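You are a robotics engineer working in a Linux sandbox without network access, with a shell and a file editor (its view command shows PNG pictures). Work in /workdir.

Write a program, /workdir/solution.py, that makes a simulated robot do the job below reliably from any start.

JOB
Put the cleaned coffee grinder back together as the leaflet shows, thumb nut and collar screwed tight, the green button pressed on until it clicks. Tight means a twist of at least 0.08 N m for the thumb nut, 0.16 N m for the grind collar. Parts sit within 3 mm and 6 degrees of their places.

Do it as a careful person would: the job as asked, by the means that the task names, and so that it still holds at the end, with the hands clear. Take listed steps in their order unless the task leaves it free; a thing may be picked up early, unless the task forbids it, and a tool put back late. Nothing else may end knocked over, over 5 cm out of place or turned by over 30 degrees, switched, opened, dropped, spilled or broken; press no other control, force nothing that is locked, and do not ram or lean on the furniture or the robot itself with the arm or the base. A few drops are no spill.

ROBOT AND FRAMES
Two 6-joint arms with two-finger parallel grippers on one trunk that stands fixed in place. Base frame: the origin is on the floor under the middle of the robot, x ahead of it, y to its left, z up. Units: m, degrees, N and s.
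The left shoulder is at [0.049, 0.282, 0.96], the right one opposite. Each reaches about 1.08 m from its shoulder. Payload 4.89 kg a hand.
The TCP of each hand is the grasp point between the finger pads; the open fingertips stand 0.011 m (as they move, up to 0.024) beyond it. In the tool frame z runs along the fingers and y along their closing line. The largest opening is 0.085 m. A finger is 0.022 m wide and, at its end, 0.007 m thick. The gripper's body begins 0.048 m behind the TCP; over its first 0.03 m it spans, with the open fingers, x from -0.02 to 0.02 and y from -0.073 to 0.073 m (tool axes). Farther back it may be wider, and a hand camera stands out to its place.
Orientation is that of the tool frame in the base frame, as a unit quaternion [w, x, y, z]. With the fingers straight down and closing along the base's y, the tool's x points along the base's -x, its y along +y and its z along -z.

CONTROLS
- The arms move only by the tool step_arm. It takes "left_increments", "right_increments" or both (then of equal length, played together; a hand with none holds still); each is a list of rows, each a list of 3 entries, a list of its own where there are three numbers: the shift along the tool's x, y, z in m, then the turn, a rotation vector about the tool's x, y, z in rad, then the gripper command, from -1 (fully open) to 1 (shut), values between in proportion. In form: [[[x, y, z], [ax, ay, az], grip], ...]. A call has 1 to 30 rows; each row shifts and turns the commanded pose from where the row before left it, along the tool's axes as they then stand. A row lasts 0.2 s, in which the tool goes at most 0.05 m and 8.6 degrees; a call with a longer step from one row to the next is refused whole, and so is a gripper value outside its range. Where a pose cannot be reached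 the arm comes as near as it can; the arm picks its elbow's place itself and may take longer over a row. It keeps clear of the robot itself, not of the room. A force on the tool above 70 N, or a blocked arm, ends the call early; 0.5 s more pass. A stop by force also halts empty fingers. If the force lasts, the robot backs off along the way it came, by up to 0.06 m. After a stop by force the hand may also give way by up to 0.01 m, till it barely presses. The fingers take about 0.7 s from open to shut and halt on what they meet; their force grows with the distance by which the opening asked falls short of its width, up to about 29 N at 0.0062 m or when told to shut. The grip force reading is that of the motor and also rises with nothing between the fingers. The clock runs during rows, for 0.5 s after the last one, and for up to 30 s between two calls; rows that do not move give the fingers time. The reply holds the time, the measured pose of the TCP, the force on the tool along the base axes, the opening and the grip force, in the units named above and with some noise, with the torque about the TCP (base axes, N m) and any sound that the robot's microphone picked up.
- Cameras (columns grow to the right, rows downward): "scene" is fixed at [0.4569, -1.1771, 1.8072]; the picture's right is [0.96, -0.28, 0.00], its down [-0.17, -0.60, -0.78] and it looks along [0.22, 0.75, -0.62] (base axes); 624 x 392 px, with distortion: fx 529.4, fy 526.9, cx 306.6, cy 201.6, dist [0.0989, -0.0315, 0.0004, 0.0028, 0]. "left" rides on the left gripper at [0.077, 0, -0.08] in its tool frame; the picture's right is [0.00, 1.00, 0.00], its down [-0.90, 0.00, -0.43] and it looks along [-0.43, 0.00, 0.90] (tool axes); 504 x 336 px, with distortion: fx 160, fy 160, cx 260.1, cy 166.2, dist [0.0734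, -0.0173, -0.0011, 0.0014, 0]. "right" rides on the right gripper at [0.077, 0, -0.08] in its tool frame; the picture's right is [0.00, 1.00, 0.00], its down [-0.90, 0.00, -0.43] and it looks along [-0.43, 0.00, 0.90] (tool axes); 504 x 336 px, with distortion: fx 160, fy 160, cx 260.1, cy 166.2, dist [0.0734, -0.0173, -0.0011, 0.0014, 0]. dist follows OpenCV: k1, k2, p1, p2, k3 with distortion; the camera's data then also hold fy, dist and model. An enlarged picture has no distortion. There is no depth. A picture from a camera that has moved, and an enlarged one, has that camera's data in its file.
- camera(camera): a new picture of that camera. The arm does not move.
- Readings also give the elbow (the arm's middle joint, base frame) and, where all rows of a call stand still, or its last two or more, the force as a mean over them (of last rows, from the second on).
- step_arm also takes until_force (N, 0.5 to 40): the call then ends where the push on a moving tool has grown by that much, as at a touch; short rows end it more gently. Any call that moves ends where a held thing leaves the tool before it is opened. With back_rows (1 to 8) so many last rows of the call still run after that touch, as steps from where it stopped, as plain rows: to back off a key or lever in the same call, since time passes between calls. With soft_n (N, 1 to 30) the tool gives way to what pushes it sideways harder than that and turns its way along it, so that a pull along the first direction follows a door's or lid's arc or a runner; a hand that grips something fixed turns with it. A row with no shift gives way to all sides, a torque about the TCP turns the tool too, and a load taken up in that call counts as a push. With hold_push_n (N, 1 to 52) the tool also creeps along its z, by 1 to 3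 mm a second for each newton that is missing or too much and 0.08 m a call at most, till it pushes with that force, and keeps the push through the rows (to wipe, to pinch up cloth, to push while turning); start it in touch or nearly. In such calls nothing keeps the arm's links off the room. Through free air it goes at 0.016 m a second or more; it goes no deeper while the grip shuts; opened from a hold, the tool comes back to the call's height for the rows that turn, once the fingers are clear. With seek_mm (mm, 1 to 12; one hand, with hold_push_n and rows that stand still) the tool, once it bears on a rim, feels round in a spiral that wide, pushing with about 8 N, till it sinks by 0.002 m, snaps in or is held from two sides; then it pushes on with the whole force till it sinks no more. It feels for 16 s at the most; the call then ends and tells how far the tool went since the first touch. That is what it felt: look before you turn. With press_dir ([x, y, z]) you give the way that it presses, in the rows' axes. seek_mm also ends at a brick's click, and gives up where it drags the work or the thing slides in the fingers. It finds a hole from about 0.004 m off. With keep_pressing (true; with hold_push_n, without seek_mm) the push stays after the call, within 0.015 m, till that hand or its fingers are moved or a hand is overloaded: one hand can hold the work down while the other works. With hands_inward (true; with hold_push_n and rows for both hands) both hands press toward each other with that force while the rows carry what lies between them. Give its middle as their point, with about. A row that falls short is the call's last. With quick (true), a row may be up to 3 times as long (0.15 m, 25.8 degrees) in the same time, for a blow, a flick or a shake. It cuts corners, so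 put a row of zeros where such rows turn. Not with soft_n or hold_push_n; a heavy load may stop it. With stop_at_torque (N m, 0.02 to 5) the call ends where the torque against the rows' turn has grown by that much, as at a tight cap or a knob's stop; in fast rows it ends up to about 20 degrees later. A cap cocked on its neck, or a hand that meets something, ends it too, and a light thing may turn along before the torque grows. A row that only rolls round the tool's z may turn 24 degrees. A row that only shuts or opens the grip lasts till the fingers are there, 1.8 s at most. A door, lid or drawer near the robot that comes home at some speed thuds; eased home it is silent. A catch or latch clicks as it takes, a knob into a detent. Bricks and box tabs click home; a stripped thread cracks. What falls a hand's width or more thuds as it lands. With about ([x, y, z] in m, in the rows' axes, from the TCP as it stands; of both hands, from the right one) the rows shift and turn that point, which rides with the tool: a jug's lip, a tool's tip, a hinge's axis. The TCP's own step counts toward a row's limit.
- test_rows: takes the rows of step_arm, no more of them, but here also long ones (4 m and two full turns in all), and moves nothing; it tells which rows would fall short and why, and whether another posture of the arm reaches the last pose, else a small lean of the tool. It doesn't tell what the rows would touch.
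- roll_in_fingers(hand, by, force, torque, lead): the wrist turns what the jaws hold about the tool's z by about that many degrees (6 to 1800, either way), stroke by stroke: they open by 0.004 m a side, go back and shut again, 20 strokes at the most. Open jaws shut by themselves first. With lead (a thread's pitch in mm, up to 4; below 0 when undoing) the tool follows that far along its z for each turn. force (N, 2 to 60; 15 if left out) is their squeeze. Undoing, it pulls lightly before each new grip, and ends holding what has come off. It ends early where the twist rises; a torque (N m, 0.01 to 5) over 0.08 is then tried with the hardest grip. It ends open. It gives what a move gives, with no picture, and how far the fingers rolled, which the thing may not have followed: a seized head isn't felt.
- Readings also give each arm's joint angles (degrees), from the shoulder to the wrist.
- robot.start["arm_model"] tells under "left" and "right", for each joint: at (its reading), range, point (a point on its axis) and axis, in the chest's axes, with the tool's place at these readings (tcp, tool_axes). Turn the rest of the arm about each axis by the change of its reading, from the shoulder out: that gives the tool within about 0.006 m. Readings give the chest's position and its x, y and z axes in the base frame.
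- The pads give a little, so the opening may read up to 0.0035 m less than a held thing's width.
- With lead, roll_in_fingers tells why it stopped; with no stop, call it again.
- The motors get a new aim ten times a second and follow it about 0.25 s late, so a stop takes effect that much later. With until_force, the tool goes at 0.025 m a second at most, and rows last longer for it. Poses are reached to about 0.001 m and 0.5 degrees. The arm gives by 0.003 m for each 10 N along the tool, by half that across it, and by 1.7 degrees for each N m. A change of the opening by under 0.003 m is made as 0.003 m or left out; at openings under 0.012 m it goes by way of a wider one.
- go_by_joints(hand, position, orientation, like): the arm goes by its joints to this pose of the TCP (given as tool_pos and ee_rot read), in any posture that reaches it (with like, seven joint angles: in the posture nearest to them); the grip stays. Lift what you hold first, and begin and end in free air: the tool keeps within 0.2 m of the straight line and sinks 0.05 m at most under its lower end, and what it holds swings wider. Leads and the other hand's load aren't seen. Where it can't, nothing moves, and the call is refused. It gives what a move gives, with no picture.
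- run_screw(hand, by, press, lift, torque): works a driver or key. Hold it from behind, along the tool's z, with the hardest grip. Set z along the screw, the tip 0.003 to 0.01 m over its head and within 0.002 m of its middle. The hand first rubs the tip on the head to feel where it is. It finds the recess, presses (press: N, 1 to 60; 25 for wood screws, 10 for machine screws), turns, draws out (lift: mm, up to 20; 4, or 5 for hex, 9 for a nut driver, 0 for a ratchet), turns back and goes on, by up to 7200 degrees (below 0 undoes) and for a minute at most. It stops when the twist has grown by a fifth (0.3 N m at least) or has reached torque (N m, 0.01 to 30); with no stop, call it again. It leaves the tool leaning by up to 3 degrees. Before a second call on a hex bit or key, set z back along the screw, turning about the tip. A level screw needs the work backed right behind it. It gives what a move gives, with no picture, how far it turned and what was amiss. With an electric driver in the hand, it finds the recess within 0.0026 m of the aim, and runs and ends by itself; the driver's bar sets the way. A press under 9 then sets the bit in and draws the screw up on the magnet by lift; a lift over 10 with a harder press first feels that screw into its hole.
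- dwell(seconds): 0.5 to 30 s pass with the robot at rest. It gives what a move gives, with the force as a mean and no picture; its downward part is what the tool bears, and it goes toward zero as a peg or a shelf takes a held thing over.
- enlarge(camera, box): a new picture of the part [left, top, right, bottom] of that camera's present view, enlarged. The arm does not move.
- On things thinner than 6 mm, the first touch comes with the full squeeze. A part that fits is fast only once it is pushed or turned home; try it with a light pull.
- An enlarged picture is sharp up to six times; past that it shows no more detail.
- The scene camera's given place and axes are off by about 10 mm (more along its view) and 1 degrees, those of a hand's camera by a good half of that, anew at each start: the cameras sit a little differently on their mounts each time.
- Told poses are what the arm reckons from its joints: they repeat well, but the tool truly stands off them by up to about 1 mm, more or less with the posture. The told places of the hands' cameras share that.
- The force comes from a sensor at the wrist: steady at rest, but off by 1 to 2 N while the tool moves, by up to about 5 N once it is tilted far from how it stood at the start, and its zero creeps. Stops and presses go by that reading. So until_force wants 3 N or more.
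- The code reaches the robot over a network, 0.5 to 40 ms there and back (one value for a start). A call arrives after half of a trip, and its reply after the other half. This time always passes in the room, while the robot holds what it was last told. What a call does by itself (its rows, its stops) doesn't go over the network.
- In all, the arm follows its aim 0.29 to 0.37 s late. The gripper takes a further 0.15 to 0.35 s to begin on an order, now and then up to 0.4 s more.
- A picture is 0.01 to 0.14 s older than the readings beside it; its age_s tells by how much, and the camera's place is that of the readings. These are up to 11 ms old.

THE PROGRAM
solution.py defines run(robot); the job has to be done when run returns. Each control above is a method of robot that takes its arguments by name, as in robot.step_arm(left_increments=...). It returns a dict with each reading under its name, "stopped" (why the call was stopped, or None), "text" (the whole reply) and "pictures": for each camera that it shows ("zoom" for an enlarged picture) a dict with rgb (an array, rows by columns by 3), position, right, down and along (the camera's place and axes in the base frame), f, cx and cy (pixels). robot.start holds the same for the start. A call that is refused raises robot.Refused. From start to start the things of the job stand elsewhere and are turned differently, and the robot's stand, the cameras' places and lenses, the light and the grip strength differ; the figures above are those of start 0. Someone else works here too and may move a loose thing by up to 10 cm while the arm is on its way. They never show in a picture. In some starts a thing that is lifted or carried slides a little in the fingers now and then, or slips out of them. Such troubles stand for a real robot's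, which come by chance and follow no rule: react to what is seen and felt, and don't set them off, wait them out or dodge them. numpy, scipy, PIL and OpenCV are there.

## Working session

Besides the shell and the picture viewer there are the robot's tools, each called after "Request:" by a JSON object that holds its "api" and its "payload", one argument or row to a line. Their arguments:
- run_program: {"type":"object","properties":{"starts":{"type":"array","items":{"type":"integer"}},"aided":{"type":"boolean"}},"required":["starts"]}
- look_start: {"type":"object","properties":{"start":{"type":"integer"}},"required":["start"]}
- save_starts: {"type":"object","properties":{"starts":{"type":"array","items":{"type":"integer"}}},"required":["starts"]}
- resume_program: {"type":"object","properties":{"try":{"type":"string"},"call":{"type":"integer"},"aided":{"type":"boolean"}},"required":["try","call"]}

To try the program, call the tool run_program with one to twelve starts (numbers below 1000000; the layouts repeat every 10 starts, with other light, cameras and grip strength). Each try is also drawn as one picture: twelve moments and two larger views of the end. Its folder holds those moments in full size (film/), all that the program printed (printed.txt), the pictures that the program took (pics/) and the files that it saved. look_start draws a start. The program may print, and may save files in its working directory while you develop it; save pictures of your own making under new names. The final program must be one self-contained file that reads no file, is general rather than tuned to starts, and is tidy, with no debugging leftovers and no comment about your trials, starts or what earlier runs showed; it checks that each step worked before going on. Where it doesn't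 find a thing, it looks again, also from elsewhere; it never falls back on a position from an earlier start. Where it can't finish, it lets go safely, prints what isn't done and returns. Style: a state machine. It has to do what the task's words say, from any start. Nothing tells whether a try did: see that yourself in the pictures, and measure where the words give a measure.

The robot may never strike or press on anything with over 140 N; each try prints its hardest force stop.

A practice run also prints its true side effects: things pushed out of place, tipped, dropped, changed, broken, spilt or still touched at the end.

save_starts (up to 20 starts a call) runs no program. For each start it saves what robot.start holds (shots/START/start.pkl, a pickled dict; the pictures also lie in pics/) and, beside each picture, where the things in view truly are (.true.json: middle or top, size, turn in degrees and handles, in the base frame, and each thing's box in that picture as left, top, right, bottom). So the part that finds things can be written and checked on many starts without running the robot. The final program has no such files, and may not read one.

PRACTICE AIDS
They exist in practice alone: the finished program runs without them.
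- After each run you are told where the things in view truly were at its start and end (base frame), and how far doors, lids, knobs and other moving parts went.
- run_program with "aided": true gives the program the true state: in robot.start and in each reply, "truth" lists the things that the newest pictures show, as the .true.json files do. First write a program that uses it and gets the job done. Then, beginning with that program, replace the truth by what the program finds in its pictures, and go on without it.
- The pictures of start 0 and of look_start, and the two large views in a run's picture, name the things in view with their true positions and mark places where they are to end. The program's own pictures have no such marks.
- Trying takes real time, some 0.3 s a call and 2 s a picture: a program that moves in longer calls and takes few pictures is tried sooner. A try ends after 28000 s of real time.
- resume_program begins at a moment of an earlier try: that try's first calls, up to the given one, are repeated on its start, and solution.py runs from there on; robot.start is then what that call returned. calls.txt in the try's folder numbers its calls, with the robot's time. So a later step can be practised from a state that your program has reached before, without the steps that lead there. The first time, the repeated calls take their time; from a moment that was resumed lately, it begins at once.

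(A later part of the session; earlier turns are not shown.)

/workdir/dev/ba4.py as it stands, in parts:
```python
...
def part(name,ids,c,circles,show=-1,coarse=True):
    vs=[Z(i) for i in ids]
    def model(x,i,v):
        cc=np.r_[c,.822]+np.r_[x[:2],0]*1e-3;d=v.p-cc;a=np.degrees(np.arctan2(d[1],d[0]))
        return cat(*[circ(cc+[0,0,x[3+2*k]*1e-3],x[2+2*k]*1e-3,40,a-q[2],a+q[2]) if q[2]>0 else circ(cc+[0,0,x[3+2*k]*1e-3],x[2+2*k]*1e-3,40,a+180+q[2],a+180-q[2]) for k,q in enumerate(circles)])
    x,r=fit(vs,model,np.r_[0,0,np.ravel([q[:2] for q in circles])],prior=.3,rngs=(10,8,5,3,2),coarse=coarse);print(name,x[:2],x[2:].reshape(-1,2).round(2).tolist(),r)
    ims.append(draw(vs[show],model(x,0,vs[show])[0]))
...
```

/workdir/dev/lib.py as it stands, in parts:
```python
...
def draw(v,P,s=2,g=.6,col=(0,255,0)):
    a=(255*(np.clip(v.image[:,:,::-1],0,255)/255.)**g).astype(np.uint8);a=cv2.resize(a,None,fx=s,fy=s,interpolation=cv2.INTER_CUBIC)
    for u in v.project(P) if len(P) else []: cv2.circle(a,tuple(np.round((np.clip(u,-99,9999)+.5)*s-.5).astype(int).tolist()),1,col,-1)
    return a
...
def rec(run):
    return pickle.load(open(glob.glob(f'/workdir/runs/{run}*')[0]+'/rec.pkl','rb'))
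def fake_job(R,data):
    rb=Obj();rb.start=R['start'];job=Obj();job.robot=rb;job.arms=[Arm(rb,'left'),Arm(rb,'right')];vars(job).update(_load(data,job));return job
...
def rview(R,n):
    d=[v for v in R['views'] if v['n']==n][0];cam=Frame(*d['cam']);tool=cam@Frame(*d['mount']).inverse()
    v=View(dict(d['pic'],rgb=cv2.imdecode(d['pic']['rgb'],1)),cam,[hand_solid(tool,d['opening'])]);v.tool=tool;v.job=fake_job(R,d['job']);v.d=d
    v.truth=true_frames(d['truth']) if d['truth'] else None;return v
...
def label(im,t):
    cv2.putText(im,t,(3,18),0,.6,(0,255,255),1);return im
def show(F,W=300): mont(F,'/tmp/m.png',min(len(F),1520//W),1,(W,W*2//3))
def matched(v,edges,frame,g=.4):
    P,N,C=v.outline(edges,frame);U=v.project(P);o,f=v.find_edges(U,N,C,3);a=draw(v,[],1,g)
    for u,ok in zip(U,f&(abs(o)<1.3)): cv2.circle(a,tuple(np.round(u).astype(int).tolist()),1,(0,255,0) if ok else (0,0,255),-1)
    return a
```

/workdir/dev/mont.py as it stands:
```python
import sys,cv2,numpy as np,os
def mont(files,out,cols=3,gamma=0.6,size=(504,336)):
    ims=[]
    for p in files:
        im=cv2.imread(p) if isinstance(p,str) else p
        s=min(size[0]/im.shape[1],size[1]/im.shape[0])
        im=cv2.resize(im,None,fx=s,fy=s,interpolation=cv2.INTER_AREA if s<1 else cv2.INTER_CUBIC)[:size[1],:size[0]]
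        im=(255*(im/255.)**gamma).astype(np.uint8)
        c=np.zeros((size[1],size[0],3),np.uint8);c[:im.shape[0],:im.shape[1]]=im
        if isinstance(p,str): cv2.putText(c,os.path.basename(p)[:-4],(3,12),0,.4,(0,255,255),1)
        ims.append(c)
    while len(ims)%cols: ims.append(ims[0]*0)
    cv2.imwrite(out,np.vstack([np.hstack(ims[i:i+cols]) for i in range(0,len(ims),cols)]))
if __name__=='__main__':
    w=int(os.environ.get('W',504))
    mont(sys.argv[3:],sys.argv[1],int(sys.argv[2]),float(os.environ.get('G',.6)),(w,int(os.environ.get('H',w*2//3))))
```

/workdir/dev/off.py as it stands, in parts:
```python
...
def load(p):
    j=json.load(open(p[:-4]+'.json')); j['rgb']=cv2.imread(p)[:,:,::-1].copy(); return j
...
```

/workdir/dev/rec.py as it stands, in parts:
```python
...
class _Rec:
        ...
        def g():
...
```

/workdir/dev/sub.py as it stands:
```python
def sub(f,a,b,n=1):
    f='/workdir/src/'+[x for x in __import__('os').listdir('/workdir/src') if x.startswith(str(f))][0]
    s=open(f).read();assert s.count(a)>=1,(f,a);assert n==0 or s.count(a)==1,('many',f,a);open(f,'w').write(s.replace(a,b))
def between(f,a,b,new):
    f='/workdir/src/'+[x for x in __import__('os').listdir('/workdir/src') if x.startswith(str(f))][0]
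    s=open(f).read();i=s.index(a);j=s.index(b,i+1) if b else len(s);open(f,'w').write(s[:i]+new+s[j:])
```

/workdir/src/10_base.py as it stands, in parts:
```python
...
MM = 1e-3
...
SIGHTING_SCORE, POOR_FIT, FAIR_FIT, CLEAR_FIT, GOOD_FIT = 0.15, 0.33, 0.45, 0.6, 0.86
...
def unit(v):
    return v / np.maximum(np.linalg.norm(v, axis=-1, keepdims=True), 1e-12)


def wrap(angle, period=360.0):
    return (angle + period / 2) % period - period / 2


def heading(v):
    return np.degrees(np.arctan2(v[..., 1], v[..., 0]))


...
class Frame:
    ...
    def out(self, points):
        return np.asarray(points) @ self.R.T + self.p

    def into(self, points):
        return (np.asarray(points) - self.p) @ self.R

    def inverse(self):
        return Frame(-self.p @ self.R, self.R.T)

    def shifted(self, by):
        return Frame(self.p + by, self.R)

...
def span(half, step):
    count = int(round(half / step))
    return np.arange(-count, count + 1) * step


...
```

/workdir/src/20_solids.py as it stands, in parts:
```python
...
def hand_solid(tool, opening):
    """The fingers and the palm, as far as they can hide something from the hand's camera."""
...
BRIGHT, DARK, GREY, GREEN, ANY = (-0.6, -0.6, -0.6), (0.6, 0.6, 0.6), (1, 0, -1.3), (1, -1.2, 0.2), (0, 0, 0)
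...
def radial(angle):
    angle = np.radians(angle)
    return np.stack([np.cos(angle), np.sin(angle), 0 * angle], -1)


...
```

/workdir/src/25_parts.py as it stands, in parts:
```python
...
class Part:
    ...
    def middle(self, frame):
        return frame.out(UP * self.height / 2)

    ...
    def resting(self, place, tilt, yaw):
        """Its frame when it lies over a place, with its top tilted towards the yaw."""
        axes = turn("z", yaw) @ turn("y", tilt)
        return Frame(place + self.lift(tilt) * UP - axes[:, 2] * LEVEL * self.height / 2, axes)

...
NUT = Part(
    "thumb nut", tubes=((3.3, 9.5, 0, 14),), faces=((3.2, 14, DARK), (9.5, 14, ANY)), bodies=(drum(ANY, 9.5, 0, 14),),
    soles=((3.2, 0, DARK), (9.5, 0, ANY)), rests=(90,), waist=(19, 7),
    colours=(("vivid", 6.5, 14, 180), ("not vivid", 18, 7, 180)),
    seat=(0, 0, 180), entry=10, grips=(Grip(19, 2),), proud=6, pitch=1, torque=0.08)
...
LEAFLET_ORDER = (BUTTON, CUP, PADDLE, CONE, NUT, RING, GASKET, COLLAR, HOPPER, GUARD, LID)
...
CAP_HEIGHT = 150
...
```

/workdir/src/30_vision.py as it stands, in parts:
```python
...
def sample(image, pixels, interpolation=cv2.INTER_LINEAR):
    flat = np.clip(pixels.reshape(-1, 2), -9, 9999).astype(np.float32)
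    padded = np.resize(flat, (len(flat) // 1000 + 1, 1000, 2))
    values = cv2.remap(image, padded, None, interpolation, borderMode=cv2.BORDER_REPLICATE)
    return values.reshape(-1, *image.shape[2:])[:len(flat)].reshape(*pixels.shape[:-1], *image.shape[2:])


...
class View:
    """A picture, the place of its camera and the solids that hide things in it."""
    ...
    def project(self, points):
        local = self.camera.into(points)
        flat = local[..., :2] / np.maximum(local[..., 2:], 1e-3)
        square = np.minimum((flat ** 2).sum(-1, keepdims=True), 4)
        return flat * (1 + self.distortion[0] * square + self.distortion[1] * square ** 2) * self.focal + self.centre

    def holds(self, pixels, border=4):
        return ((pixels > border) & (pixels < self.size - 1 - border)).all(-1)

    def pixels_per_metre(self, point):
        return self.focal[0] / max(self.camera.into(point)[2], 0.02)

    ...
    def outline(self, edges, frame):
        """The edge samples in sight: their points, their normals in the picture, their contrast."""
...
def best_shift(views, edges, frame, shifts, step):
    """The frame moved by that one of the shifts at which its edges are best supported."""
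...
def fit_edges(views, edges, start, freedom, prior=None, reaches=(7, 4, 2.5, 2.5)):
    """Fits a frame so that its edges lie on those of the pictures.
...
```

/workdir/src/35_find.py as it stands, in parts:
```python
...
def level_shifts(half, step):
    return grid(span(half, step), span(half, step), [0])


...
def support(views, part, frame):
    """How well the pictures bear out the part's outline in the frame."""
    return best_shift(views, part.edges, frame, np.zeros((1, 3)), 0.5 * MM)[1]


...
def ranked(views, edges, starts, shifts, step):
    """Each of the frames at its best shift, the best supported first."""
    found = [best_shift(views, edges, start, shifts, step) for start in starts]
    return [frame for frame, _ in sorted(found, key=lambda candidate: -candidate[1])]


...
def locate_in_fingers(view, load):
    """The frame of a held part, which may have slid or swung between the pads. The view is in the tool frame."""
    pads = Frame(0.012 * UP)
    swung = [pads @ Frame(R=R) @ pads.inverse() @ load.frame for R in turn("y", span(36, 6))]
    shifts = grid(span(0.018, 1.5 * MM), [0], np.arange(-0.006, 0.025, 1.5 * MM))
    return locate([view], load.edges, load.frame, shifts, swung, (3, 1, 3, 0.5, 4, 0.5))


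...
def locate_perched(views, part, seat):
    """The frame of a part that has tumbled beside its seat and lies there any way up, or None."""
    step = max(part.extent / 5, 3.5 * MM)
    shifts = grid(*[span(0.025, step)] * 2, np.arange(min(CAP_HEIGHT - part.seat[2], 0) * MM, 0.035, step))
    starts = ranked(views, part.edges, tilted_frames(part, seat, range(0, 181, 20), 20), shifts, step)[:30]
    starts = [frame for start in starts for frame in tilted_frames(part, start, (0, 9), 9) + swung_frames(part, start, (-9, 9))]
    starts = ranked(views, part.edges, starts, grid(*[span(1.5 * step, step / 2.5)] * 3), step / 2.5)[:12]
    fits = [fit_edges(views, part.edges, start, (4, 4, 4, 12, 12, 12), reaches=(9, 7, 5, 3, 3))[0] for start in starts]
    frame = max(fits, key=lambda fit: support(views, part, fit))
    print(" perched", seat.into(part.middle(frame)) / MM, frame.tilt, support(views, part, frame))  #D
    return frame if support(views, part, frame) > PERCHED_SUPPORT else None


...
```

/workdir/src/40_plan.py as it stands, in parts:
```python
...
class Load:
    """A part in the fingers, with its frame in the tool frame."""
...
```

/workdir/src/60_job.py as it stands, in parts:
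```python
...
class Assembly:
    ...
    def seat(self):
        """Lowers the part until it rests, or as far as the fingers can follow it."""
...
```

```bash
cd /workdir && cut -c1-220 runs/060_start112/log.txt | head -80
```

```text
holding True
0.94 78 0 2.1552957742316208
   [518] stop: row 14 (right hand): touch
 way out [ 0.  0. 80.]
{'name': 'hopper lid', 'centre': [0.741, -0.294, 0.837], 'size': [0.112, 0.112, 0.029], 'yaw': -143.0, 'tilt': 180, 'foot_top_z': [0.822, 0.851]}
[525] recover [525] survey grinder scores [np.float64(0.41), np.float64(0.37), np.float64(0.35), np.float64(0.33)] 0.4 [  8. -12.   0.]
grinder [858.31 -52.07 822.25] 174.8246138202052
[533] search  lies hopper lid 180/0:0.76 159/35:0.72 159/21:0.72 0/0:0.34
missing []
[542] next_part [542] inspect  lies hopper lid 180/0:0.76 0/0:0.46 159/93:0.41 159/90:0.40
 truly [-0.33  0.75 -0.25] 180
 lies hopper lid 180/0:0.74 159/-97:0.36 159/-100:0.33 0/0:0.18
 truly [-0.59  0.65 -0.25] 180
[552] plan ==== hopper lid left [-180.   53.    0.] 4 127.0 2.56 (array([0.73, 0.17, 0.87]), 72)
[552] approach  seen hopper lid [ 0.31 -0.04] 0.95
[558] grasp  width 0.0032 27.1 [ 1.49 -0.39 -0.41] [-0.36 -0.61  0.59]
[561] carry [564] set_down  in hand [-2.05  2.13 -1.8 ] 0.0 0.94
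[565] carry [567] set_down  in hand [ 0.02 -0.   -0.31] 0.0 0.97
   [570] stop: row 6 (left hand): touch
[572] next_part [572] inspect  lies hopper lid 0/0:1.14 180/0:0.55 159/-43:0.52 159/-50:0.49
 truly [-0.23  0.09  0.75] 0
 lies hopper lid 0/0:1.05 159/21:0.43 159/26:0.40 180/0:0.30
 truly [-0.21  0.11  0.75] 0
[580] plan ==== hopper lid right [-172.5   20.     0. ] 21 -20 1.42 None
[580] approach  seen hopper lid [-0.02  0.75] 0.85
[587] grasp  width 0.0216 31.9 [-0.49  1.12  0.31] [-0.49  0.57 -0.18]
[590] carry [594] align  grinder [ 0.5   0.64 -0.1 ] -0.56 0.9
 in hand [-1.97 -0.84  5.04] 0.0 0.72
[597] carry [599] align  grinder [-0.09  0.27 -0.03] 2.99 0.6
 in hand [-0.25 -0.    0.42] 0.0 0.84
[605] seat    [606] stop: row 16 (right hand): touch
 down [ 0.6   0.07 -0.28] [-0.7 -0.4  0.2]
[606] release [608] check  sits [ 0.46 -0.06 -0.26] 0.0 0.95 True
    truth xy [0.8  0.59] z [268. 297.] tilt 0 yaw -50 body [0.82, -0.048] -95.0
[609] next_part [609] finish The grinder is put together.
```

```bash
cd /workdir && python3 - <<'E'
import sys; sys.path.insert(0,'dev')
from sub import *
sub(35,'np.arange(min(CAP_HEIGHT - part.seat[2], 0) * MM, 0.035, step)','np.arange(np.clip(CAP_HEIGHT - part.seat[2], -30, 0) * MM, 0.035, step)')
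E
mkdir -p keep/v060 && cp src/* keep/v060/; cat dev/slips.py; cd dev; python3 slips.py '019_*' '029_*' '034_*' '035_*' '042_*' '049_*' '050_*' 2>&1 | cut -c1-230 | tail -40
```

```text
import glob,pickle,sys,numpy as np
for d in sorted(sum([glob.glob(f'/workdir/runs/{p}') for p in sys.argv[1:]],[])):
    try: R=pickle.load(open(d+'/rec.pkl','rb'))
    except Exception as e: continue
    L=R['log'];t0=None;out=[]
    for a,e in zip(L,L[1:]):
        r=e['reply']
        if e['state'].startswith('grasp') and 'time_s' in r: t0=r['time_s']
        if r.get('stopped') and 'left the tool' in r['stopped'] and 'gasket' not in e['state']:
            h='left' if 'left_increments' in e['args'] else 'right'
            out.append(f"{e['n']} {e['state']} t={r['time_s']:.0f} since lift {r['time_s']-(t0 or 0):.1f} w {a['reply'].get(h+'_grip_width')}->{r[h+'_grip_width']} F {a['reply'].get(h+'_grasp_force')} {r['stopped'][11:18]}")
    if out: print(d[14:],' | '.join(out))
019_start21 99 seat:paddle wheel t=163 since lift 10.7 w 0.0403->0.018 F 32.1 row 5 ( | 102 search:paddle wheel t=165 since lift 12.7 w None->0.0 F None row 6 (
019_start29 131 grasp:cone burr t=254 since lift 0.0 w 0.0267->0.0 F 35.8 row 6 (
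029_start41 63 carry:grounds cup t=95 since lift 2.1 w 0.056->0.0 F 30.9 row 5 (
029_start46 399 carry:hopper lid t=818 since lift 1.6 w 0.0218->0.0 F 32.6 row 5 (
034_start68 150 grasp:grounds cup t=229 since lift 0.0 w 0.0557->0.0397 F 35.2 row 6 (
035_start70 63 carry:grounds cup t=104 since lift 6.4 w 0.0084->0.0 F 35.6 row 2 (
035_start72 121 carry:thumb nut t=218 since lift 2.0 w 0.0182->0.0 F 33.9 row 5 (
035_start75 437 carry:hopper lid t=932 since lift 2.1 w 0.0217->0.0 F 34.5 row 6 (
035_start76 98 carry:grounds cup t=150 since lift 1.7 w 0.0555->0.0092 F 39.6 row 4 (
042_start92 91 seat:paddle wheel t=145 since lift 7.3 w 0.042->0.0304 F 41.4 row 3 (
042_start98 39 carry:green button t=50 since lift 4.8 w 0.0216->0.0 F 33.7 row 1 (
049_start101 411 carry:finger guard t=905 since lift 2.1 w 0.0137->0.0 F 37.8 row 5 (
049_start102 92 seat:paddle wheel t=151 since lift 7.5 w 0.042->0.03 F 37.0 row 6 (
049_start104 38 carry:green button t=50 since lift 3.5 w 0.0216->0.0 F 45.1 row 13 
049_start107 119 grasp:thumb nut t=213 since lift 0.0 w 0.0183->0.0 F 37.3 row 9 (
049_start109 413 grasp:hopper lid t=857 since lift 0.0 w 0.0217->0.0 F 42.7 row 10 
050_start111 252 carry:ring burr t=547 since lift 1.7 w 0.0428->0.0096 F 36.0 row 5 (
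050_start112 264 carry:ring burr t=559 since lift 3.1 w 0.0423->0.0173 F 31.6 row 6 ( | 514 carry:hopper lid t=1120 since lift 3.0 w 0.0216->0.0 F 31.9 row 11 
```

```bash
cd /workdir && grep -n -B8 -A3 "\[304\] recover" runs/050_start119/log.txt | cut -c1-200; grep -n -B6 -A1 "cannot be put down" runs/050_start114/log.txt runs/049_start105/log.txt | cut -c1-220
```

```text
134-[289] approach  seen grind collar [ 0.3  -0.31] 0.72
135-[292] grasp  width 0.0596 41.1 [ 0.44 -0.2   1.01] [-0.22  0.09  1.12]
136-[295] carry [296] align  grinder [ 0.22 -0.12  0.18] -1.12 0.8
137- in hand [ -2.4    0.01 -14.28] 25.6 0.89
138-[299] carry [300] align  grinder [-0.53 -0.29 -0.44] 0.63 0.55
139- in hand [ 0.25  0.16 -0.29] 0.0 0.5
140-   [304] stop: row 2 (left hand): touch
141-grind collar: stopped in row 2 (left hand): the force on the tool changed by as much as was asked; the commanded pose now lies on the row's line, as far along as the tool got
142:[304] recover [305] carry [307] set_down  in hand [ 8.41 -0.6  14.62] 16.3 0.85
143-[308] carry [309] set_down  in hand [ 0.02  0.03 -0.04] 0.0 0.85
144-   [312] stop: row 4 (left hand): touch
145-[314] next_part [314] survey grinder scores [np.float64(0.6), np.float64(0.59), np.float64(0.55), np.float64(0.55)] 0.63 [ 28. -15.   0.]
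runs/050_start114/log.txt-14-missing []
runs/050_start114/log.txt-15-[29] make_room [29] next_part [29] plan ==== green button left [-97.5  10.    0. ] 22 -10 0.09 None
runs/050_start114/log.txt-16-[29] approach  seen green button [0.37 0.05] 0.96
runs/050_start114/log.txt-17-[34] grasp  width 0.0217 36.5 [0.37 0.4  1.  ] [-0.28  0.17 -0.04]
runs/050_start114/log.txt-18-[37] carry [39] align  grinder [-0.37  1.25  0.51] 0.08 0.84
runs/050_start114/log.txt-19- in hand [ 1.11 -0.55 -4.25] 0.0 0.93
runs/050_start114/log.txt:20:[42] carry green button: it cannot be put down as it is held
runs/050_start114/log.txt-21-[42] recover [43] carry [46] set_down  in hand [ 0.12 -0.01 -0.06] 0.0 0.91
--
runs/049_start105/log.txt-133-    truth xy [-0.58  1.36] z [190. 275.] tilt 0 yaw -15 body [0.795, -0.244] 82.0
runs/049_start105/log.txt-134-[312] next_part [312] plan ==== finger guard right [157.5  10.    0. ] 14 -10 0.74 None
runs/049_start105/log.txt-135-[312] approach  seen finger guard [-0.24  0.05] 1.0
runs/049_start105/log.txt-136-[315] grasp  width 0.0137 37.0 [ 0.23 -0.29  0.19] [0.27 0.45 0.72]
runs/049_start105/log.txt-137-[318] carry [319] align  grinder [-0.13  0.57  0.13] -0.18 0.9
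runs/049_start105/log.txt-138- in hand [-11.83  -0.82  -2.6 ] 30.1 0.71
runs/049_start105/log.txt:139:[322] carry finger guard: it cannot be put down as it is held
runs/049_start105/log.txt-140-[322] recover [323] carry [325] set_down  in hand [ 0.77  0.36 -1.48] 0.0 0.76
```

```bash
cd /workdir && cat > dev/t_hand.py <<'E'
from lib import *
import builtins
C=[]
for pat in sys.argv[1:]:
  for d in sorted(glob.glob(f'/workdir/runs/{pat}')):
    R=pickle.load(open(d+'/rec.pkl','rb'))
    for a in R['views']:
        if not a['hand']: continue
        job=fake_job(R,a['job']);part=job.part;load=job.load
        t=a['truth'].get({'green button':'start button'}.get(part.name,part.name))
        if not t or not load: continue
        mount=Frame(*a['mount']);tool=Frame(*a['cam'])@mount.inverse()
        def err(f): g=tool@f;return (part.middle(g)-t['centre'])@tool.R/MM,g.tilt-t['tilt']
        e0=err(load.frame)
        C.append((d.split('/')[-1],a['n'],part.name,a['pic'],a['mount'],a['opening'],(load.frame.p,load.frame.R),load.squash,(tool.p,tool.R),t,np.linalg.norm(e0[0])>2.6 or abs(e0[1])>2.5))
pickle.dump(C,open('/workdir/keep/hand.pkl','wb'));print(len(C),sum(c[-1] for c in C))
E
cat > dev/t_hand2.py <<'E'
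from lib import *
C=pickle.load(open('/workdir/keep/hand.pkl','rb'));F=[];t0=time.time()
for run,n,name,pic,mount,opening,fr,squash,tool,t,moved in C:
    if not moved and 'all' not in sys.argv: continue
    part=[p for p in LEAFLET_ORDER if p.name==name][0];tool=Frame(*tool);load=Load(part,Frame(*fr),squash)
    v=View(dict(pic,rgb=cv2.imdecode(pic['rgb'],1)),Frame(*mount),[hand_solid(Frame(),opening)])
    def err(f): g=tool@f;return (part.middle(g)-t['centre'])@tool.R/MM,g.tilt-t['tilt']
    f,q=locate_in_fingers(v,load);e0,e=err(load.frame),err(f);bad=np.linalg.norm(e[0])>2.6 or abs(e[1])>3
    if moved or bad: print(run,n,name,'before',e0[0].round(),round(e0[1]),'after',e[0].round(1),round(e[1]),'q %.2f'%q,'BAD'*int(bad))
    if bad: F.append(label(matched(v,load.edges,f),f'{run[9:]}:{n}'))
print(time.time()-t0)
if F: show(F[:12],380)
E
cd dev && python3 t_hand.py '034_*' '035_*' '042_*' '049_*' '050_*' && python3 t_hand2.py all
```

```text
517 33
034_start61 379 gasket before [ 1.  0. -4.] 0 after [ 0.6  0.5 -0.7] 0 q 0.89 
034_start61 486 gasket before [-1. -1. -7.] -1 after [-0.  -1.1  0.5] -1 q 0.91 
034_start62 261 ring burr before [ 5.  0. -4.] -10 after [ 2.5  0.2 -0.4] -10 q 0.91 BAD
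034_start62 265 ring burr before [ 2.  0. -0.] -10 after [ 1.8  0.1 -0.2] -10 q 0.87 BAD
035_start72 179 thumb nut before [ 0. -0. -0.] -90 after [-0.2 -0.6 -0.2] -90 q 0.47 BAD
035_start75 423 finger guard before [ 0. -1.  1.] 0 after [-0.5 -1.2  2.6] 0 q 0.84 BAD
042_start93 42 green button before [0. 0. 3.] -2 after [ 0.8  0.3 -0.9] -2 q 0.95 
042_start94 259 gasket before [-0.  0. -0.] 0 after [-2.4 -0.2  2.2] 2 q 0.78 BAD
042_start94 263 gasket before [-2. -0.  3.] -2 after [-2.1 -0.2  2.5] -2 q 0.79 BAD
042_start95 108 paddle wheel before [-1.  1.  1.] -4 after [ 0.1  0.4 -0.5] 1 q 0.90 
042_start95 255 gasket before [ 1.  0. -3.] -2 after [-2.  -0.5  1.2] -2 q 0.87 
042_start95 374 hopper lid before [-0. -0. -4.] -1 after [-0.3 -0.3  0.8] -1 q 0.69 
042_start96 127 paddle wheel before [-0. -0.  1.] 0 after [-1.5 -0.5  2.3] 0 q 0.60 BAD
042_start97 280 gasket before [-0.  1. -0.] 0 after [-0.8  0.6  1.3] 3 q 0.69 BAD
042_start97 284 gasket before [-0.  1.  1.] -3 after [-0.5  0.9  1.2] -3 q 0.54 
042_start98 120 grounds cup before [-1. -1. -2.] -4 after [-0.8 -0.8 -1.5] -4 q 0.56 BAD
049_start101 68 grounds cup before [ 2. -1. -4.] -3 after [-2.1 -0.5  0.4] -3 q 0.63 
049_start101 72 grounds cup before [-2.  0.  0.] -3 after [-1.9  0.1  0.5] -3 q 0.66 
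049_start101 90 grounds cup before [-3.  0.  1.] -2 after [-2.6  0.5  0.9] -2 q 0.71 BAD
049_start101 293 gasket before [ 1. -0. -3.] 0 after [0.2 0.1 0.5] 0 q 0.88 
049_start101 393 bean hopper before [-3.  0. -3.] -2 after [-0.5 -0.8 -0.2] -2 q 0.54 
049_start101 397 bean hopper before [-0. -1. -1.] -3 after [-0.1 -0.6 -0.7] -2 q 0.69 
049_start105 322 finger guard before [-0.  1. -0.] 0 after [0.8 0.1 3.2] 30 q 0.71 BAD
049_start105 326 finger guard before [ 1. -1.  3.] -30 after [ 2.1 -0.8  2. ] -30 q 0.76 BAD
049_start107 184 thumb nut before [ 1. -1. -0.] -177 after [-0.  -0.1  0.4] -177 q 0.77 BAD
049_start107 206 thumb nut before [ 0. -0.  0.] -179 after [ 0.1 -0.7 -0.3] -179 q 0.56 BAD
049_start107 350 ring burr before [-2. -0.  1.] -16 after [-0.8 -0.5  0.5] -1 q 0.84 
049_start109 88 green button before [-0.  0.  0.] -7 after [-1.5 -0.1  1. ] -7 q 0.70 BAD
049_start109 111 grounds cup before [ 2. -0. -6.] 0 after [ 0.5 -0.4 -0.2] 0 q 0.64 
049_start109 395 finger guard before [ 1. -1. -6.] 0 after [-0.1 -1.1 -0.7] 0 q 0.94 
050_start112 108 cone burr before [-0.  0. -2.] -5 after [ 0.7 -0.3 -1.2] -5 q 0.74 BAD
050_start114 42 green button before [-1.  1.  3.] -2 after [ 0.4  0.6 -1.5] -2 q 0.93 
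050_start114 47 green button before [ 1. -1. -2.] -2 after [ 1.3 -0.7 -2.4] -2 q 0.91 BAD
050_start114 152 bean hopper before [-0. -0. -5.] 0 after [-0.3 -0.1 -0.1] 0 q 0.87 
050_start118 66 grounds cup before [-1.  1.  1.] -2 after [-1.8 -0.2  2.1] -2 q 0.59 BAD
050_start119 299 grind collar before [-2. -1. -3.] -1 after [-14.3  -0.9 -12.5] 25 q 0.89 BAD
050_start119 303 grind collar before [-15.  -1. -12.] -19 after [-14.8  -0.3 -12.2] -19 q 0.50 BAD
050_start119 308 grind collar before [-14.  -0. -12.] -16 after [ 0.9 -0.8 -0.2] 0 q 0.85 
050_start119 442 hopper lid before [ 1. -1. -4.] -1 after [-0.   0.6 -1. ] -1 q 0.76 
91.5802686214447
```

```bash
cd /workdir && dev/py <<'E'
C=pickle.load(open('/workdir/keep/hand.pkl','rb'));F=[]
for run,n,name,pic,mount,opening,fr,squash,tool,t,moved in C:
    if (run,n) not in (('050_start119',299),('049_start105',322),('034_start62',261)): continue
    part=[p for p in LEAFLET_ORDER if p.name==name][0];tool=Frame(*tool);load=Load(part,Frame(*fr),squash)
    v=View(dict(pic,rgb=cv2.imdecode(pic['rgb'],1)),Frame(*mount),[hand_solid(Frame(),opening)])
    tf=load.frame.shifted(tool.into(t['centre'])-part.middle(load.frame))
    g,qg=fit_edges([v],load.edges,tf,(1,1,1,0,0,0),reaches=(9,5,3,3))
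    f,q=locate_in_fingers(v,load)
    print(name,'true',qg,support([v],part,g),len(v.outline(load.edges,g)[0]),'found',q,support([v],part,f),len(v.outline(load.edges,f)[0]))
    F+=[matched(v,load.edges,g),matched(v,load.edges,f)]
show(F[::2]+F[1::2],500)
E
```

```text
ring burr true 0.8815165876777251 0.7710851277963388 211 found 0.9052132701421801 0.7670514194369856 211
finger guard true 0.5357142857142857 0.5853291050660641 56 found 0.7142857142857143 0.6652621355008764 42
grind collar true 0.6410256410256411 0.45629697314259327 155 found 0.8888888888888888 0.4623109682969341 82
```

View /tmp/m.png

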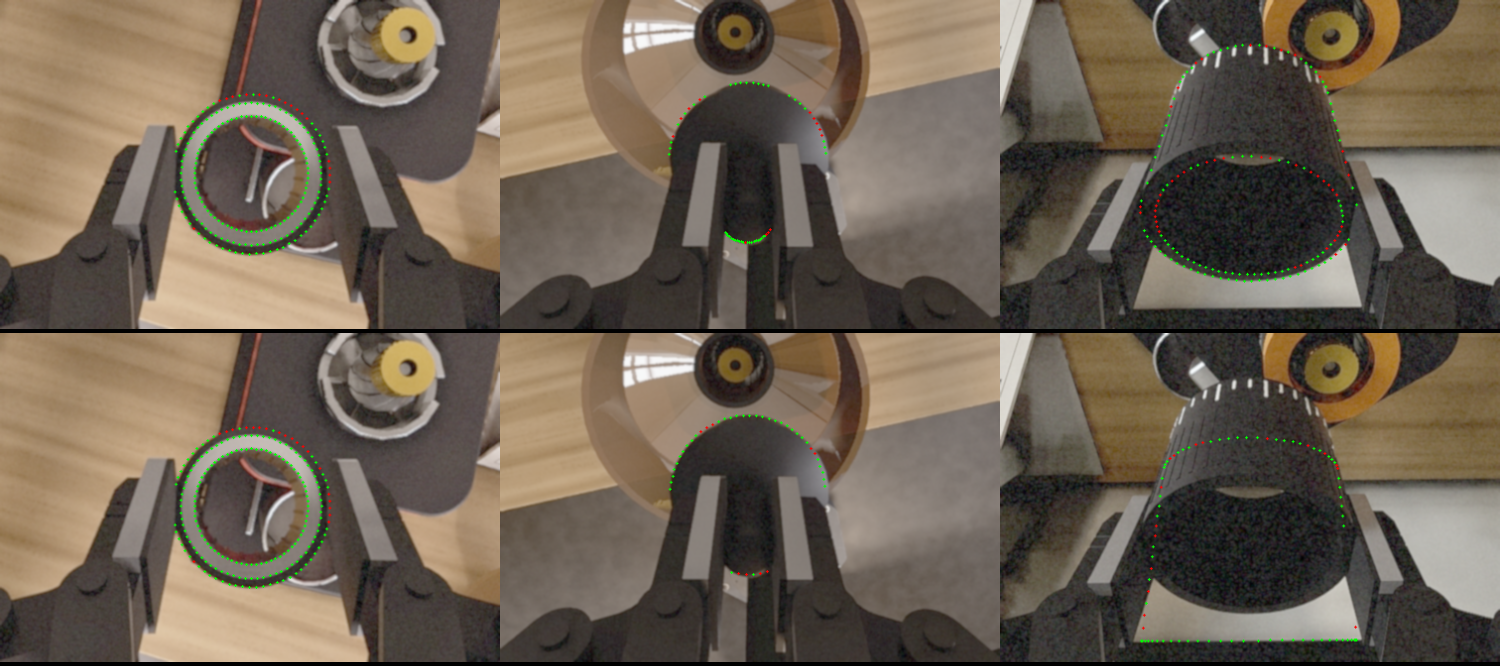

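```bash
cd /workdir && python3 - <<'E'
import sys; sys.path.insert(0,'dev')
from sub import *
between(35,'    frame, quality = fit_edges(views, edges, expected, (1, 1, 1','def locate_in_fingers','''    def in_sight(frame):
        return sum(len(view.outline(edges, frame)[0]) for view in views)

    def merit(fit):
        return fit[1] * min(in_sight(fit[0]) / samples, 1)

    samples = max(0.9 * in_sight(expected), 1)
    best = fit_edges(views, edges, expected, (1, 1, 1, 0, 0, 0), reaches=(9, 5, 3, 3))
    for starts, free in (([expected], (*freedom[:3], 0, 0, 0)), (tilted, freedom)):
        if best[1] < enough:
            start, _ = max((best_shift(views, edges, start, shifts, 1.5 * MM) for start in starts), key=merit)
            other = fit_edges(views, edges, start, free, reaches=(9, 5, 3, 3))
            best = other if merit(other) > best[1] + 1 - GOOD_FIT else best
    return best


''')
E
cd dev && python3 t_hand2.py all | grep -v "thumb nut" | grep BAD
```

```text
034_start62 261 ring burr before [ 5.  0. -4.] -10 after [ 2.5  0.2 -0.4] -10 q 0.91 BAD
034_start62 265 ring burr before [ 2.  0. -0.] -10 after [ 1.8  0.1 -0.2] -10 q 0.87 BAD
035_start75 423 finger guard before [ 0. -1.  1.] 0 after [-0.5 -1.2  2.6] 0 q 0.84 BAD
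042_start94 259 gasket before [-0.  0. -0.] 0 after [-2.4 -0.2  2.2] 2 q 0.78 BAD
042_start94 263 gasket before [-2. -0.  3.] -2 after [-2.1 -0.2  2.5] -2 q 0.79 BAD
042_start96 127 paddle wheel before [-0. -0.  1.] 0 after [-1.5 -0.5  2.3] 0 q 0.60 BAD
042_start97 280 gasket before [-0.  1. -0.] 0 after [-0.8  0.6  1.3] 3 q 0.69 BAD
042_start98 120 grounds cup before [-1. -1. -2.] -4 after [-0.8 -0.8 -1.5] -4 q 0.56 BAD
049_start101 90 grounds cup before [-3.  0.  1.] -2 after [-2.6  0.5  0.9] -2 q 0.71 BAD
049_start105 326 finger guard before [ 1. -1.  3.] -30 after [ 2.1 -0.8  2. ] -30 q 0.76 BAD
049_start109 88 green button before [-0.  0.  0.] -7 after [-1.5 -0.1  1. ] -7 q 0.70 BAD
050_start112 108 cone burr before [-0.  0. -2.] -5 after [ 0.7 -0.3 -1.2] -5 q 0.74 BAD
050_start114 47 green button before [ 1. -1. -2.] -2 after [ 1.3 -0.7 -2.4] -2 q 0.91 BAD
050_start118 66 grounds cup before [-1.  1.  1.] -2 after [-1.8 -0.2  2.1] -2 q 0.59 BAD
050_start119 299 grind collar before [-2. -1. -3.] -1 after [-0.9 -0.8 -2.6] -1 q 0.55 BAD
050_start119 303 grind collar before [-15.  -1. -12.] -19 after [-14.8  -0.3 -12.2] -19 q 0.50 BAD
```

```bash
cd /workdir && dev/py <<'E'
F=[]
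for run in ('049_start107',):
    R=rec(run)
    for a in R['views']:
        if 'thumb nut' in a['state'] and a['state'].split(':')[0] in ('approach','inspect','check','set_down'):
            v=rview(R,a['n']);t=a['truth']['thumb nut'];u=v.project(np.array(t['centre']));r=int(v.pixels_per_metre(np.array(t['centre']))*.016)
            im=draw(v,[],1,.6);im=cv2.getRectSubPix(im,(3*r,2*r),tuple(map(float,u)));F.append(label(cv2.resize(im,(375,250),interpolation=cv2.INTER_CUBIC),f"{a['n']} {a['state'][:7]} {t['tilt']}"))
show(F[:12],375);print(len(F))
E
```

```text
15
```

View /tmp/m.png

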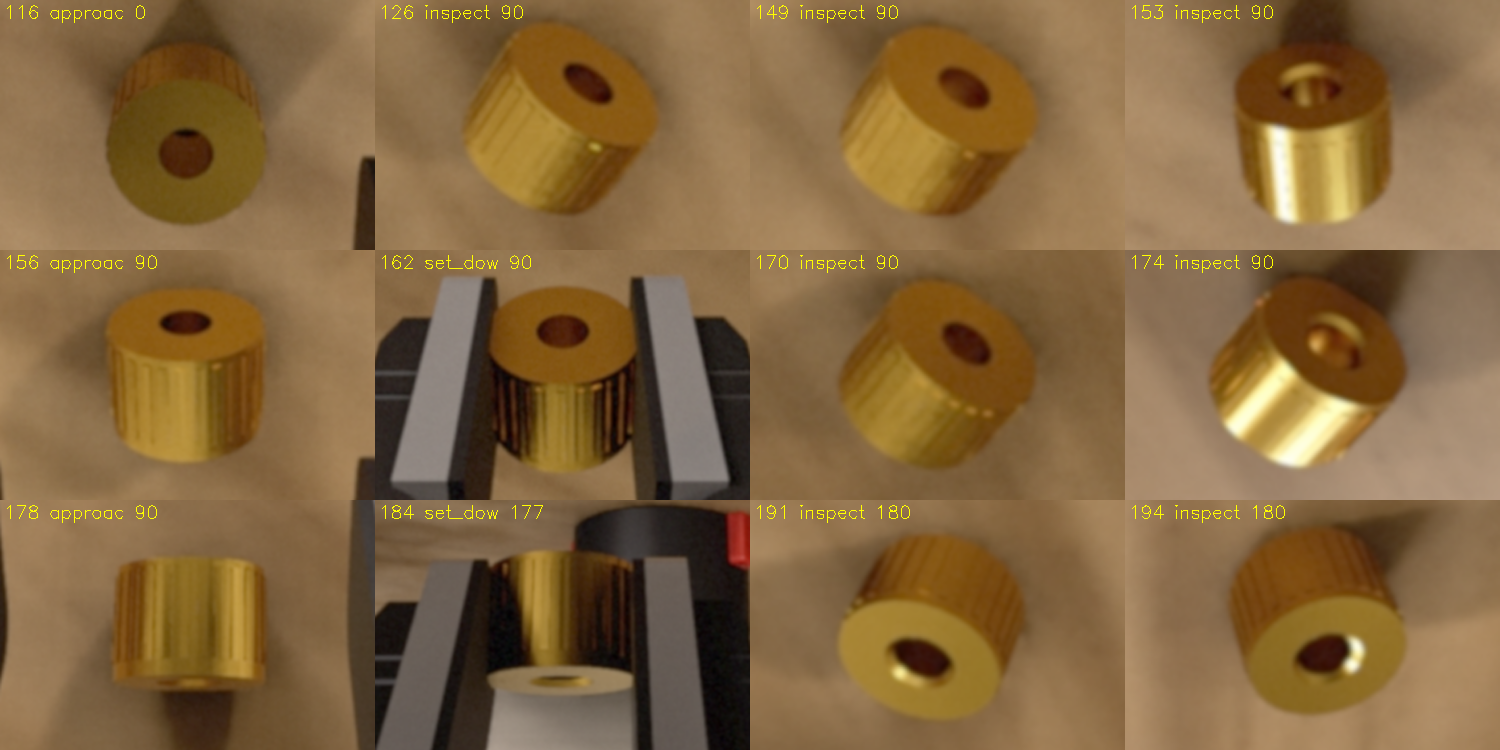

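```bash
cd /workdir && cat > dev/c_nut.py <<'E'
from lib import *
C=[]
for d in sorted(glob.glob('/workdir/runs/0[345]*/rec.pkl')):
    try: R=pickle.load(open(d,'rb'))
    except Exception: continue
    for a in R['views']:
        t=a['truth'].get('thumb nut')
        if t and 'thumb nut' in a['state'] and a['state'].split(':')[0] in ('approach','inspect','near','check'):
            C.append((d.split('/')[-2],a['n'],a['state'],a['pic'],a['cam'],a['mount'],a['opening'],t))
pickle.dump(C,open('/workdir/keep/nut.pkl','wb'))
print(Counter((c[2].split(':')[0],c[-1]['tilt']) for c in C))
E
cd dev && python3 c_nut.py && cat > t_nut.py <<'E'
from lib import *
C=pickle.load(open('/workdir/keep/nut.pkl','rb'))
variants=[replace(NUT,soles=s) for s in (((4.05,0,ANY),(9.5,0,ANY)),((4.2,0,ANY),(9.5,0,ANY)),((4.1,0,ANY),(3.2,1,DARK),(9.5,0,ANY)))]
k=0
for run,n,state,pic,cam,mount,opening,t in C:
    if t['tilt']==0 and not state.startswith('inspect'):
        k+=1
        if k%12: continue
    v=View(dict(pic,rgb=cv2.imdecode(pic['rgb'],1)),Frame(*cam),[hand_solid(Frame(*cam)@Frame(*mount).inverse(),opening)])
    place=np.r_[t['centre'][:2],t['foot_top_z'][0]]
    if not v.holds(v.project(place),40): continue
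    lying=45<t['tilt']<135;out=[]
    for P in variants:
        if lying:
            f=ranked([v],P.edges,[P.resting(place,90,y) for y in span(180,6)],level_shifts(2*MM,.4*MM),.4*MM)[0];y=wrap(heading(f.R[:,2]),180)
            H=[P.resting(place,90,y),P.resting(place,90,y+180)]
        else: y=0;H=[P.resting(place,0,0),P.resting(place,180,0)]
        s=[support([v],P,fit_edges([v],P.edges,best_shift([v],P.edges,h,level_shifts(3*MM,.3*MM),.3*MM)[0],(3,3,.5,0,0,3*lying))[0]) for h in H]
        out.append('%.2f/%.2f'%tuple(s))
    print(run,n,state[:5],t['tilt'],round(y),'ppm %.1f'%(v.pixels_per_metre(place)*MM),'cos %.2f'%(unit(v.camera.p-place)@H[0].R[:,2]),*out)
E
python3 t_nut.py
```

```text
Counter({('check', 0): 90, ('approach', 0): 53, ('inspect', 90): 39, ('approach', 90): 5, ('near', 90): 4, ('check', 90): 4, ('inspect', 0): 4, ('inspect', 180): 4, ('check', 180): 4, ('near', 180): 2, ('approach', 180): 2, ('check', 116): 1})
033_start53 258 near: 180 0 ppm 4.3 cos 0.95 0.53/0.65 0.53/0.68 0.53/0.62
033_start53 260 near: 180 0 ppm 4.3 cos 0.95 0.54/0.52 0.54/0.56 0.54/0.56
033_start54 209 near: 90 -36 ppm 4.3 cos -0.30 0.39/0.30 0.39/0.30 0.43/0.53
033_start54 211 near: 90 -30 ppm 4.3 cos 0.35 0.65/0.56 0.65/0.54 0.65/0.40
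033_start55 269 near: 90 -6 ppm 4.1 cos -0.32 0.54/0.65 0.52/0.65 0.39/0.65
033_start55 272 near: 90 84 ppm 4.2 cos -0.01 0.07/0.07 0.07/0.06 0.06/0.07
034_start63 202 check 0 0 ppm 4.9 cos 0.88 0.71/0.72 0.71/0.66 0.71/0.68
034_start69 263 check 0 0 ppm 5.0 cos 0.87 0.67/0.69 0.67/0.64 0.67/0.66
035_start72 172 appro 90 84 ppm 4.8 cos 0.17 0.40/0.41 0.40/0.41 0.40/0.34
035_start72 323 check 90 -30 ppm 0.8 cos 0.42 0.37/0.34 0.37/0.33 0.37/0.31
035_start75 127 check 0 0 ppm 5.0 cos 0.68 0.82/0.75 0.82/0.71 0.82/0.72
037_start72 211 inspe 90 84 ppm 3.6 cos -0.58 0.55/0.65 0.52/0.65 0.49/0.65
037_start72 215 inspe 90 78 ppm 3.6 cos 0.68 0.44/0.52 0.44/0.54 0.44/0.49
037_start72 220 appro 90 -6 ppm 4.9 cos -0.00 0.26/0.26 0.26/0.26 0.26/0.26
037_start72 233 inspe 0 0 ppm 3.7 cos 0.76 0.68/0.55 0.68/0.51 0.68/0.57
037_start72 236 inspe 0 0 ppm 3.7 cos 0.76 0.70/0.55 0.70/0.51 0.70/0.58
037_start72 253 check 0 0 ppm 4.9 cos 0.95 0.66/0.59 0.66/0.53 0.66/0.59
040_start83 424 inspe 0 0 ppm 3.7 cos 0.75 0.75/0.58 0.75/0.53 0.75/0.61
040_start83 427 inspe 0 0 ppm 3.7 cos 0.75 0.72/0.56 0.72/0.52 0.72/0.61
041_start84 237 appro 0 0 ppm 5.0 cos 1.00 0.79/0.56 0.79/0.48 0.79/0.64
041_start84 270 inspe 180 0 ppm 3.7 cos 0.76 0.61/0.65 0.61/0.67 0.61/0.70
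041_start84 273 inspe 180 0 ppm 3.7 cos 0.76 0.62/0.62 0.62/0.64 0.62/0.67
041_start84 277 appro 180 0 ppm 5.0 cos 1.00 0.77/0.56 0.77/0.61 0.77/0.67
041_start84 290 check 180 0 ppm 5.0 cos 1.00 0.73/0.65 0.73/0.65 0.73/0.71
041_start84 363 check 180 0 ppm 5.0 cos 0.87 0.57/0.68 0.57/0.71 0.57/0.66
041_start88 271 inspe 90 72 ppm 3.7 cos 0.43 0.42/0.60 0.42/0.60 0.42/0.60
041_start88 274 inspe 90 72 ppm 3.6 cos -0.65 0.56/0.67 0.54/0.67 0.56/0.67
041_start88 300 inspe 90 72 ppm 3.6 cos -0.65 0.57/0.67 0.54/0.67 0.57/0.67
041_start88 303 inspe 90 72 ppm 3.6 cos 0.43 0.42/0.57 0.42/0.57 0.42/0.58
041_start88 329 inspe 90 72 ppm 3.7 cos -0.65 0.57/0.67 0.55/0.67 0.57/0.67
041_start88 332 inspe 90 72 ppm 3.6 cos 0.43 0.44/0.60 0.44/0.60 0.44/0.59
041_start88 358 inspe 90 72 ppm 3.7 cos -0.65 0.58/0.68 0.55/0.68 0.57/0.68
041_start88 361 inspe 90 72 ppm 3.6 cos 0.43 0.45/0.60 0.45/0.60 0.45/0.59
041_start88 387 inspe 90 72 ppm 3.7 cos -0.65 0.58/0.68 0.56/0.68 0.58/0.68
041_start88 390 inspe 90 72 ppm 3.6 cos 0.43 0.45/0.60 0.45/0.60 0.45/0.59
041_start88 416 inspe 90 72 ppm 3.6 cos -0.65 0.57/0.68 0.54/0.68 0.56/0.68
041_start88 419 inspe 90 72 ppm 3.6 cos 0.43 0.45/0.58 0.45/0.59 0.45/0.58
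041_start88 445 inspe 90 72 ppm 3.7 cos 0.43 0.46/0.61 0.46/0.60 0.46/0.60
041_start88 448 inspe 90 72 ppm 3.6 cos -0.64 0.57/0.68 0.55/0.68 0.57/0.68
041_start88 474 inspe 90 72 ppm 3.6 cos -0.66 0.57/0.68 0.55/0.68 0.58/0.68
041_start88 477 inspe 90 72 ppm 3.6 cos 0.43 0.42/0.59 0.42/0.59 0.42/0.59
041_start88 505 inspe 90 72 ppm 3.6 cos -0.65 0.56/0.67 0.54/0.67 0.58/0.67
041_start88 508 inspe 90 72 ppm 3.6 cos 0.43 0.45/0.61 0.45/0.61 0.45/0.61
041_start88 534 inspe 90 72 ppm 3.7 cos -0.64 0.58/0.68 0.55/0.68 0.58/0.68
041_start88 537 inspe 90 72 ppm 3.6 cos 0.43 0.41/0.59 0.41/0.59 0.41/0.59
041_start88 563 inspe 90 72 ppm 3.7 cos -0.65 0.59/0.68 0.55/0.68 0.59/0.68
041_start88 566 inspe 90 72 ppm 3.6 cos 0.43 0.42/0.59 0.42/0.59 0.42/0.60
041_start88 592 inspe 90 72 ppm 3.6 cos -0.65 0.58/0.68 0.55/0.68 0.58/0.68
041_start88 595 inspe 90 72 ppm 3.6 cos 0.43 0.41/0.59 0.41/0.59 0.41/0.59
041_start88 621 inspe 90 72 ppm 3.7 cos -0.65 0.56/0.67 0.53/0.67 0.58/0.67
041_start88 624 inspe 90 72 ppm 3.6 cos 0.43 0.42/0.59 0.42/0.59 0.42/0.58
041_start88 650 inspe 90 72 ppm 3.7 cos -0.65 0.57/0.67 0.54/0.67 0.58/0.67
041_start88 653 inspe 90 72 ppm 3.6 cos 0.43 0.43/0.59 0.43/0.60 0.43/0.59
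042_start94 138 check 0 0 ppm 5.0 cos 1.00 0.71/0.66 0.71/0.58 0.71/0.70
042_start98 183 check 0 0 ppm 4.9 cos 0.97 0.57/0.52 0.57/0.45 0.57/0.52
049_start101 163 check 0 0 ppm 4.9 cos 0.91 0.68/0.60 0.68/0.54 0.68/0.65
049_start107 126 inspe 90 48 ppm 3.8 cos -0.56 0.54/0.68 0.52/0.68 0.49/0.68
049_start107 149 inspe 90 48 ppm 3.6 cos -0.64 0.52/0.66 0.49/0.66 0.50/0.66
049_start107 153 inspe 90 42 ppm 3.6 cos 0.55 0.40/0.51 0.40/0.53 0.41/0.45
049_start107 156 appro 90 48 ppm 4.7 cos -0.48 0.62/0.66 0.61/0.66 0.53/0.66
049_start107 170 inspe 90 42 ppm 3.6 cos -0.61 0.53/0.66 0.51/0.66 0.52/0.66
049_start107 174 inspe 90 42 ppm 3.6 cos 0.63 0.43/0.52 0.43/0.54 0.43/0.45
049_start107 178 appro 90 -48 ppm 4.8 cos -0.04 0.37/0.33 0.37/0.33 0.36/0.33
049_start107 191 inspe 180 0 ppm 3.7 cos 0.75 0.59/0.63 0.59/0.64 0.59/0.68
049_start107 194 inspe 180 0 ppm 3.7 cos 0.76 0.65/0.59 0.65/0.61 0.65/0.64
049_start107 199 appro 180 0 ppm 5.0 cos 0.84 0.45/0.72 0.45/0.73 0.45/0.73
049_start107 211 check 180 0 ppm 4.9 cos 0.78 0.62/0.76 0.62/0.77 0.62/0.79
049_start107 330 check 180 0 ppm 5.0 cos 0.76 0.49/0.63 0.49/0.65 0.49/0.64
049_start108 144 appro 0 0 ppm 5.0 cos 0.96 0.58/0.51 0.58/0.44 0.58/0.55
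050_start112 118 appro 0 0 ppm 5.0 cos 0.97 0.47/0.53 0.47/0.49 0.47/0.45
050_start116 157 appro 0 0 ppm 4.9 cos 0.93 0.50/0.52 0.50/0.49 0.50/0.43
```

```bash
cd /workdir/dev && cat > t_nut2.py <<'E'
from lib import *
C=pickle.load(open('/workdir/keep/nut.pkl','rb'))
variants=[replace(NUT,soles=s) for s in (((4.2,0,ANY),(9.5,0,ANY)),((4.3,0,ANY),(9.5,0,ANY)),((4.2,0,ANY),(3.2,1,DARK),(9.5,0,ANY)))]
T={0:[],180:[]}
for run,n,state,pic,cam,mount,opening,t in C:
    if t['tilt'] not in T: continue
    v=View(dict(pic,rgb=cv2.imdecode(pic['rgb'],1)),Frame(*cam),[hand_solid(Frame(*cam)@Frame(*mount).inverse(),opening)])
    place=np.r_[t['centre'][:2],t['foot_top_z'][0]];c=unit(v.camera.p-place)[2]
    if not v.holds(v.project(place),40) or (c>.92 and not t['tilt']): continue
    out=[]
    for P in variants:
        H=[P.resting(place,0,0),P.resting(place,180,0)]
        fits=[fit_edges([v],P.edges,best_shift([v],P.edges,h,level_shifts(3*MM,.3*MM),.3*MM)[0],(3,3,.5,0,0,0)) for h in H]
        s=[support([v],P,f) for f,q in fits];out+=[s[1]/s[0],fits[1][1]/fits[0][1]]
    f=fits[1][0]
    ring=lambda r:np.log(sample(v.image,v.project(f.out(radial(np.arange(0,360,10))*r*MM)))[:,1]+8)
    out+=[np.maximum(ring(3.8)-ring(5.5),0).mean(),np.abs(ring(3.9)-ring(5.5)).mean(),ring(3.9).std()]
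    T[t['tilt']].append([c]+out)
print(np.array(T[180]));A=np.array(T[0]);print(len(A));print(np.percentile(A,[10,50,80,90,97,100],axis=0))
E
python3 t_nut2.py
```

```text
[[0.95 1.27 1.12 1.27 1.12 1.17 0.99 0.14 1.01 0.93]
 [0.95 1.03 1.14 1.05 1.14 1.07 1.09 0.3  0.57 0.72]
 [0.76 1.1  1.36 1.1  1.36 1.16 1.31 0.02 0.69 0.49]
 [0.76 1.02 1.28 1.03 1.3  1.09 1.29 0.36 0.7  0.82]
 [1.   0.79 0.96 0.81 0.96 0.89 0.98 0.42 0.5  0.59]
 [1.   0.9  0.97 0.9  0.98 0.98 0.99 0.42 0.43 0.52]
 [0.87 1.23 1.18 1.25 1.2  1.16 1.06 0.11 0.65 0.67]
 [0.75 1.1  1.46 1.1  1.37 1.17 1.41 0.09 0.51 0.46]
 [0.76 0.93 1.34 0.95 1.3  0.99 1.37 0.3  0.58 0.71]
 [0.84 1.6  1.47 1.61 1.45 1.61 1.37 0.13 0.75 0.6 ]
 [0.78 1.24 1.36 1.23 1.34 1.28 1.33 0.   0.61 0.3 ]
 [0.76 1.32 1.42 1.35 1.41 1.31 1.38 0.1  0.38 0.45]]
92
[[0.73 0.79 0.61 0.72 0.6  0.83 0.53 0.   0.01 0.03]
 [0.87 0.87 0.65 0.82 0.66 0.9  0.61 0.01 0.02 0.06]
 [0.89 0.92 0.76 0.86 0.78 0.93 0.69 0.02 0.04 0.09]
 [0.9  0.94 0.8  0.87 0.82 0.95 0.72 0.02 0.06 0.13]
 [0.91 0.95 0.82 0.89 0.83 0.96 0.74 0.03 0.11 0.23]
 [0.92 0.98 0.86 0.92 0.89 0.96 0.79 0.05 0.19 0.3 ]]
```

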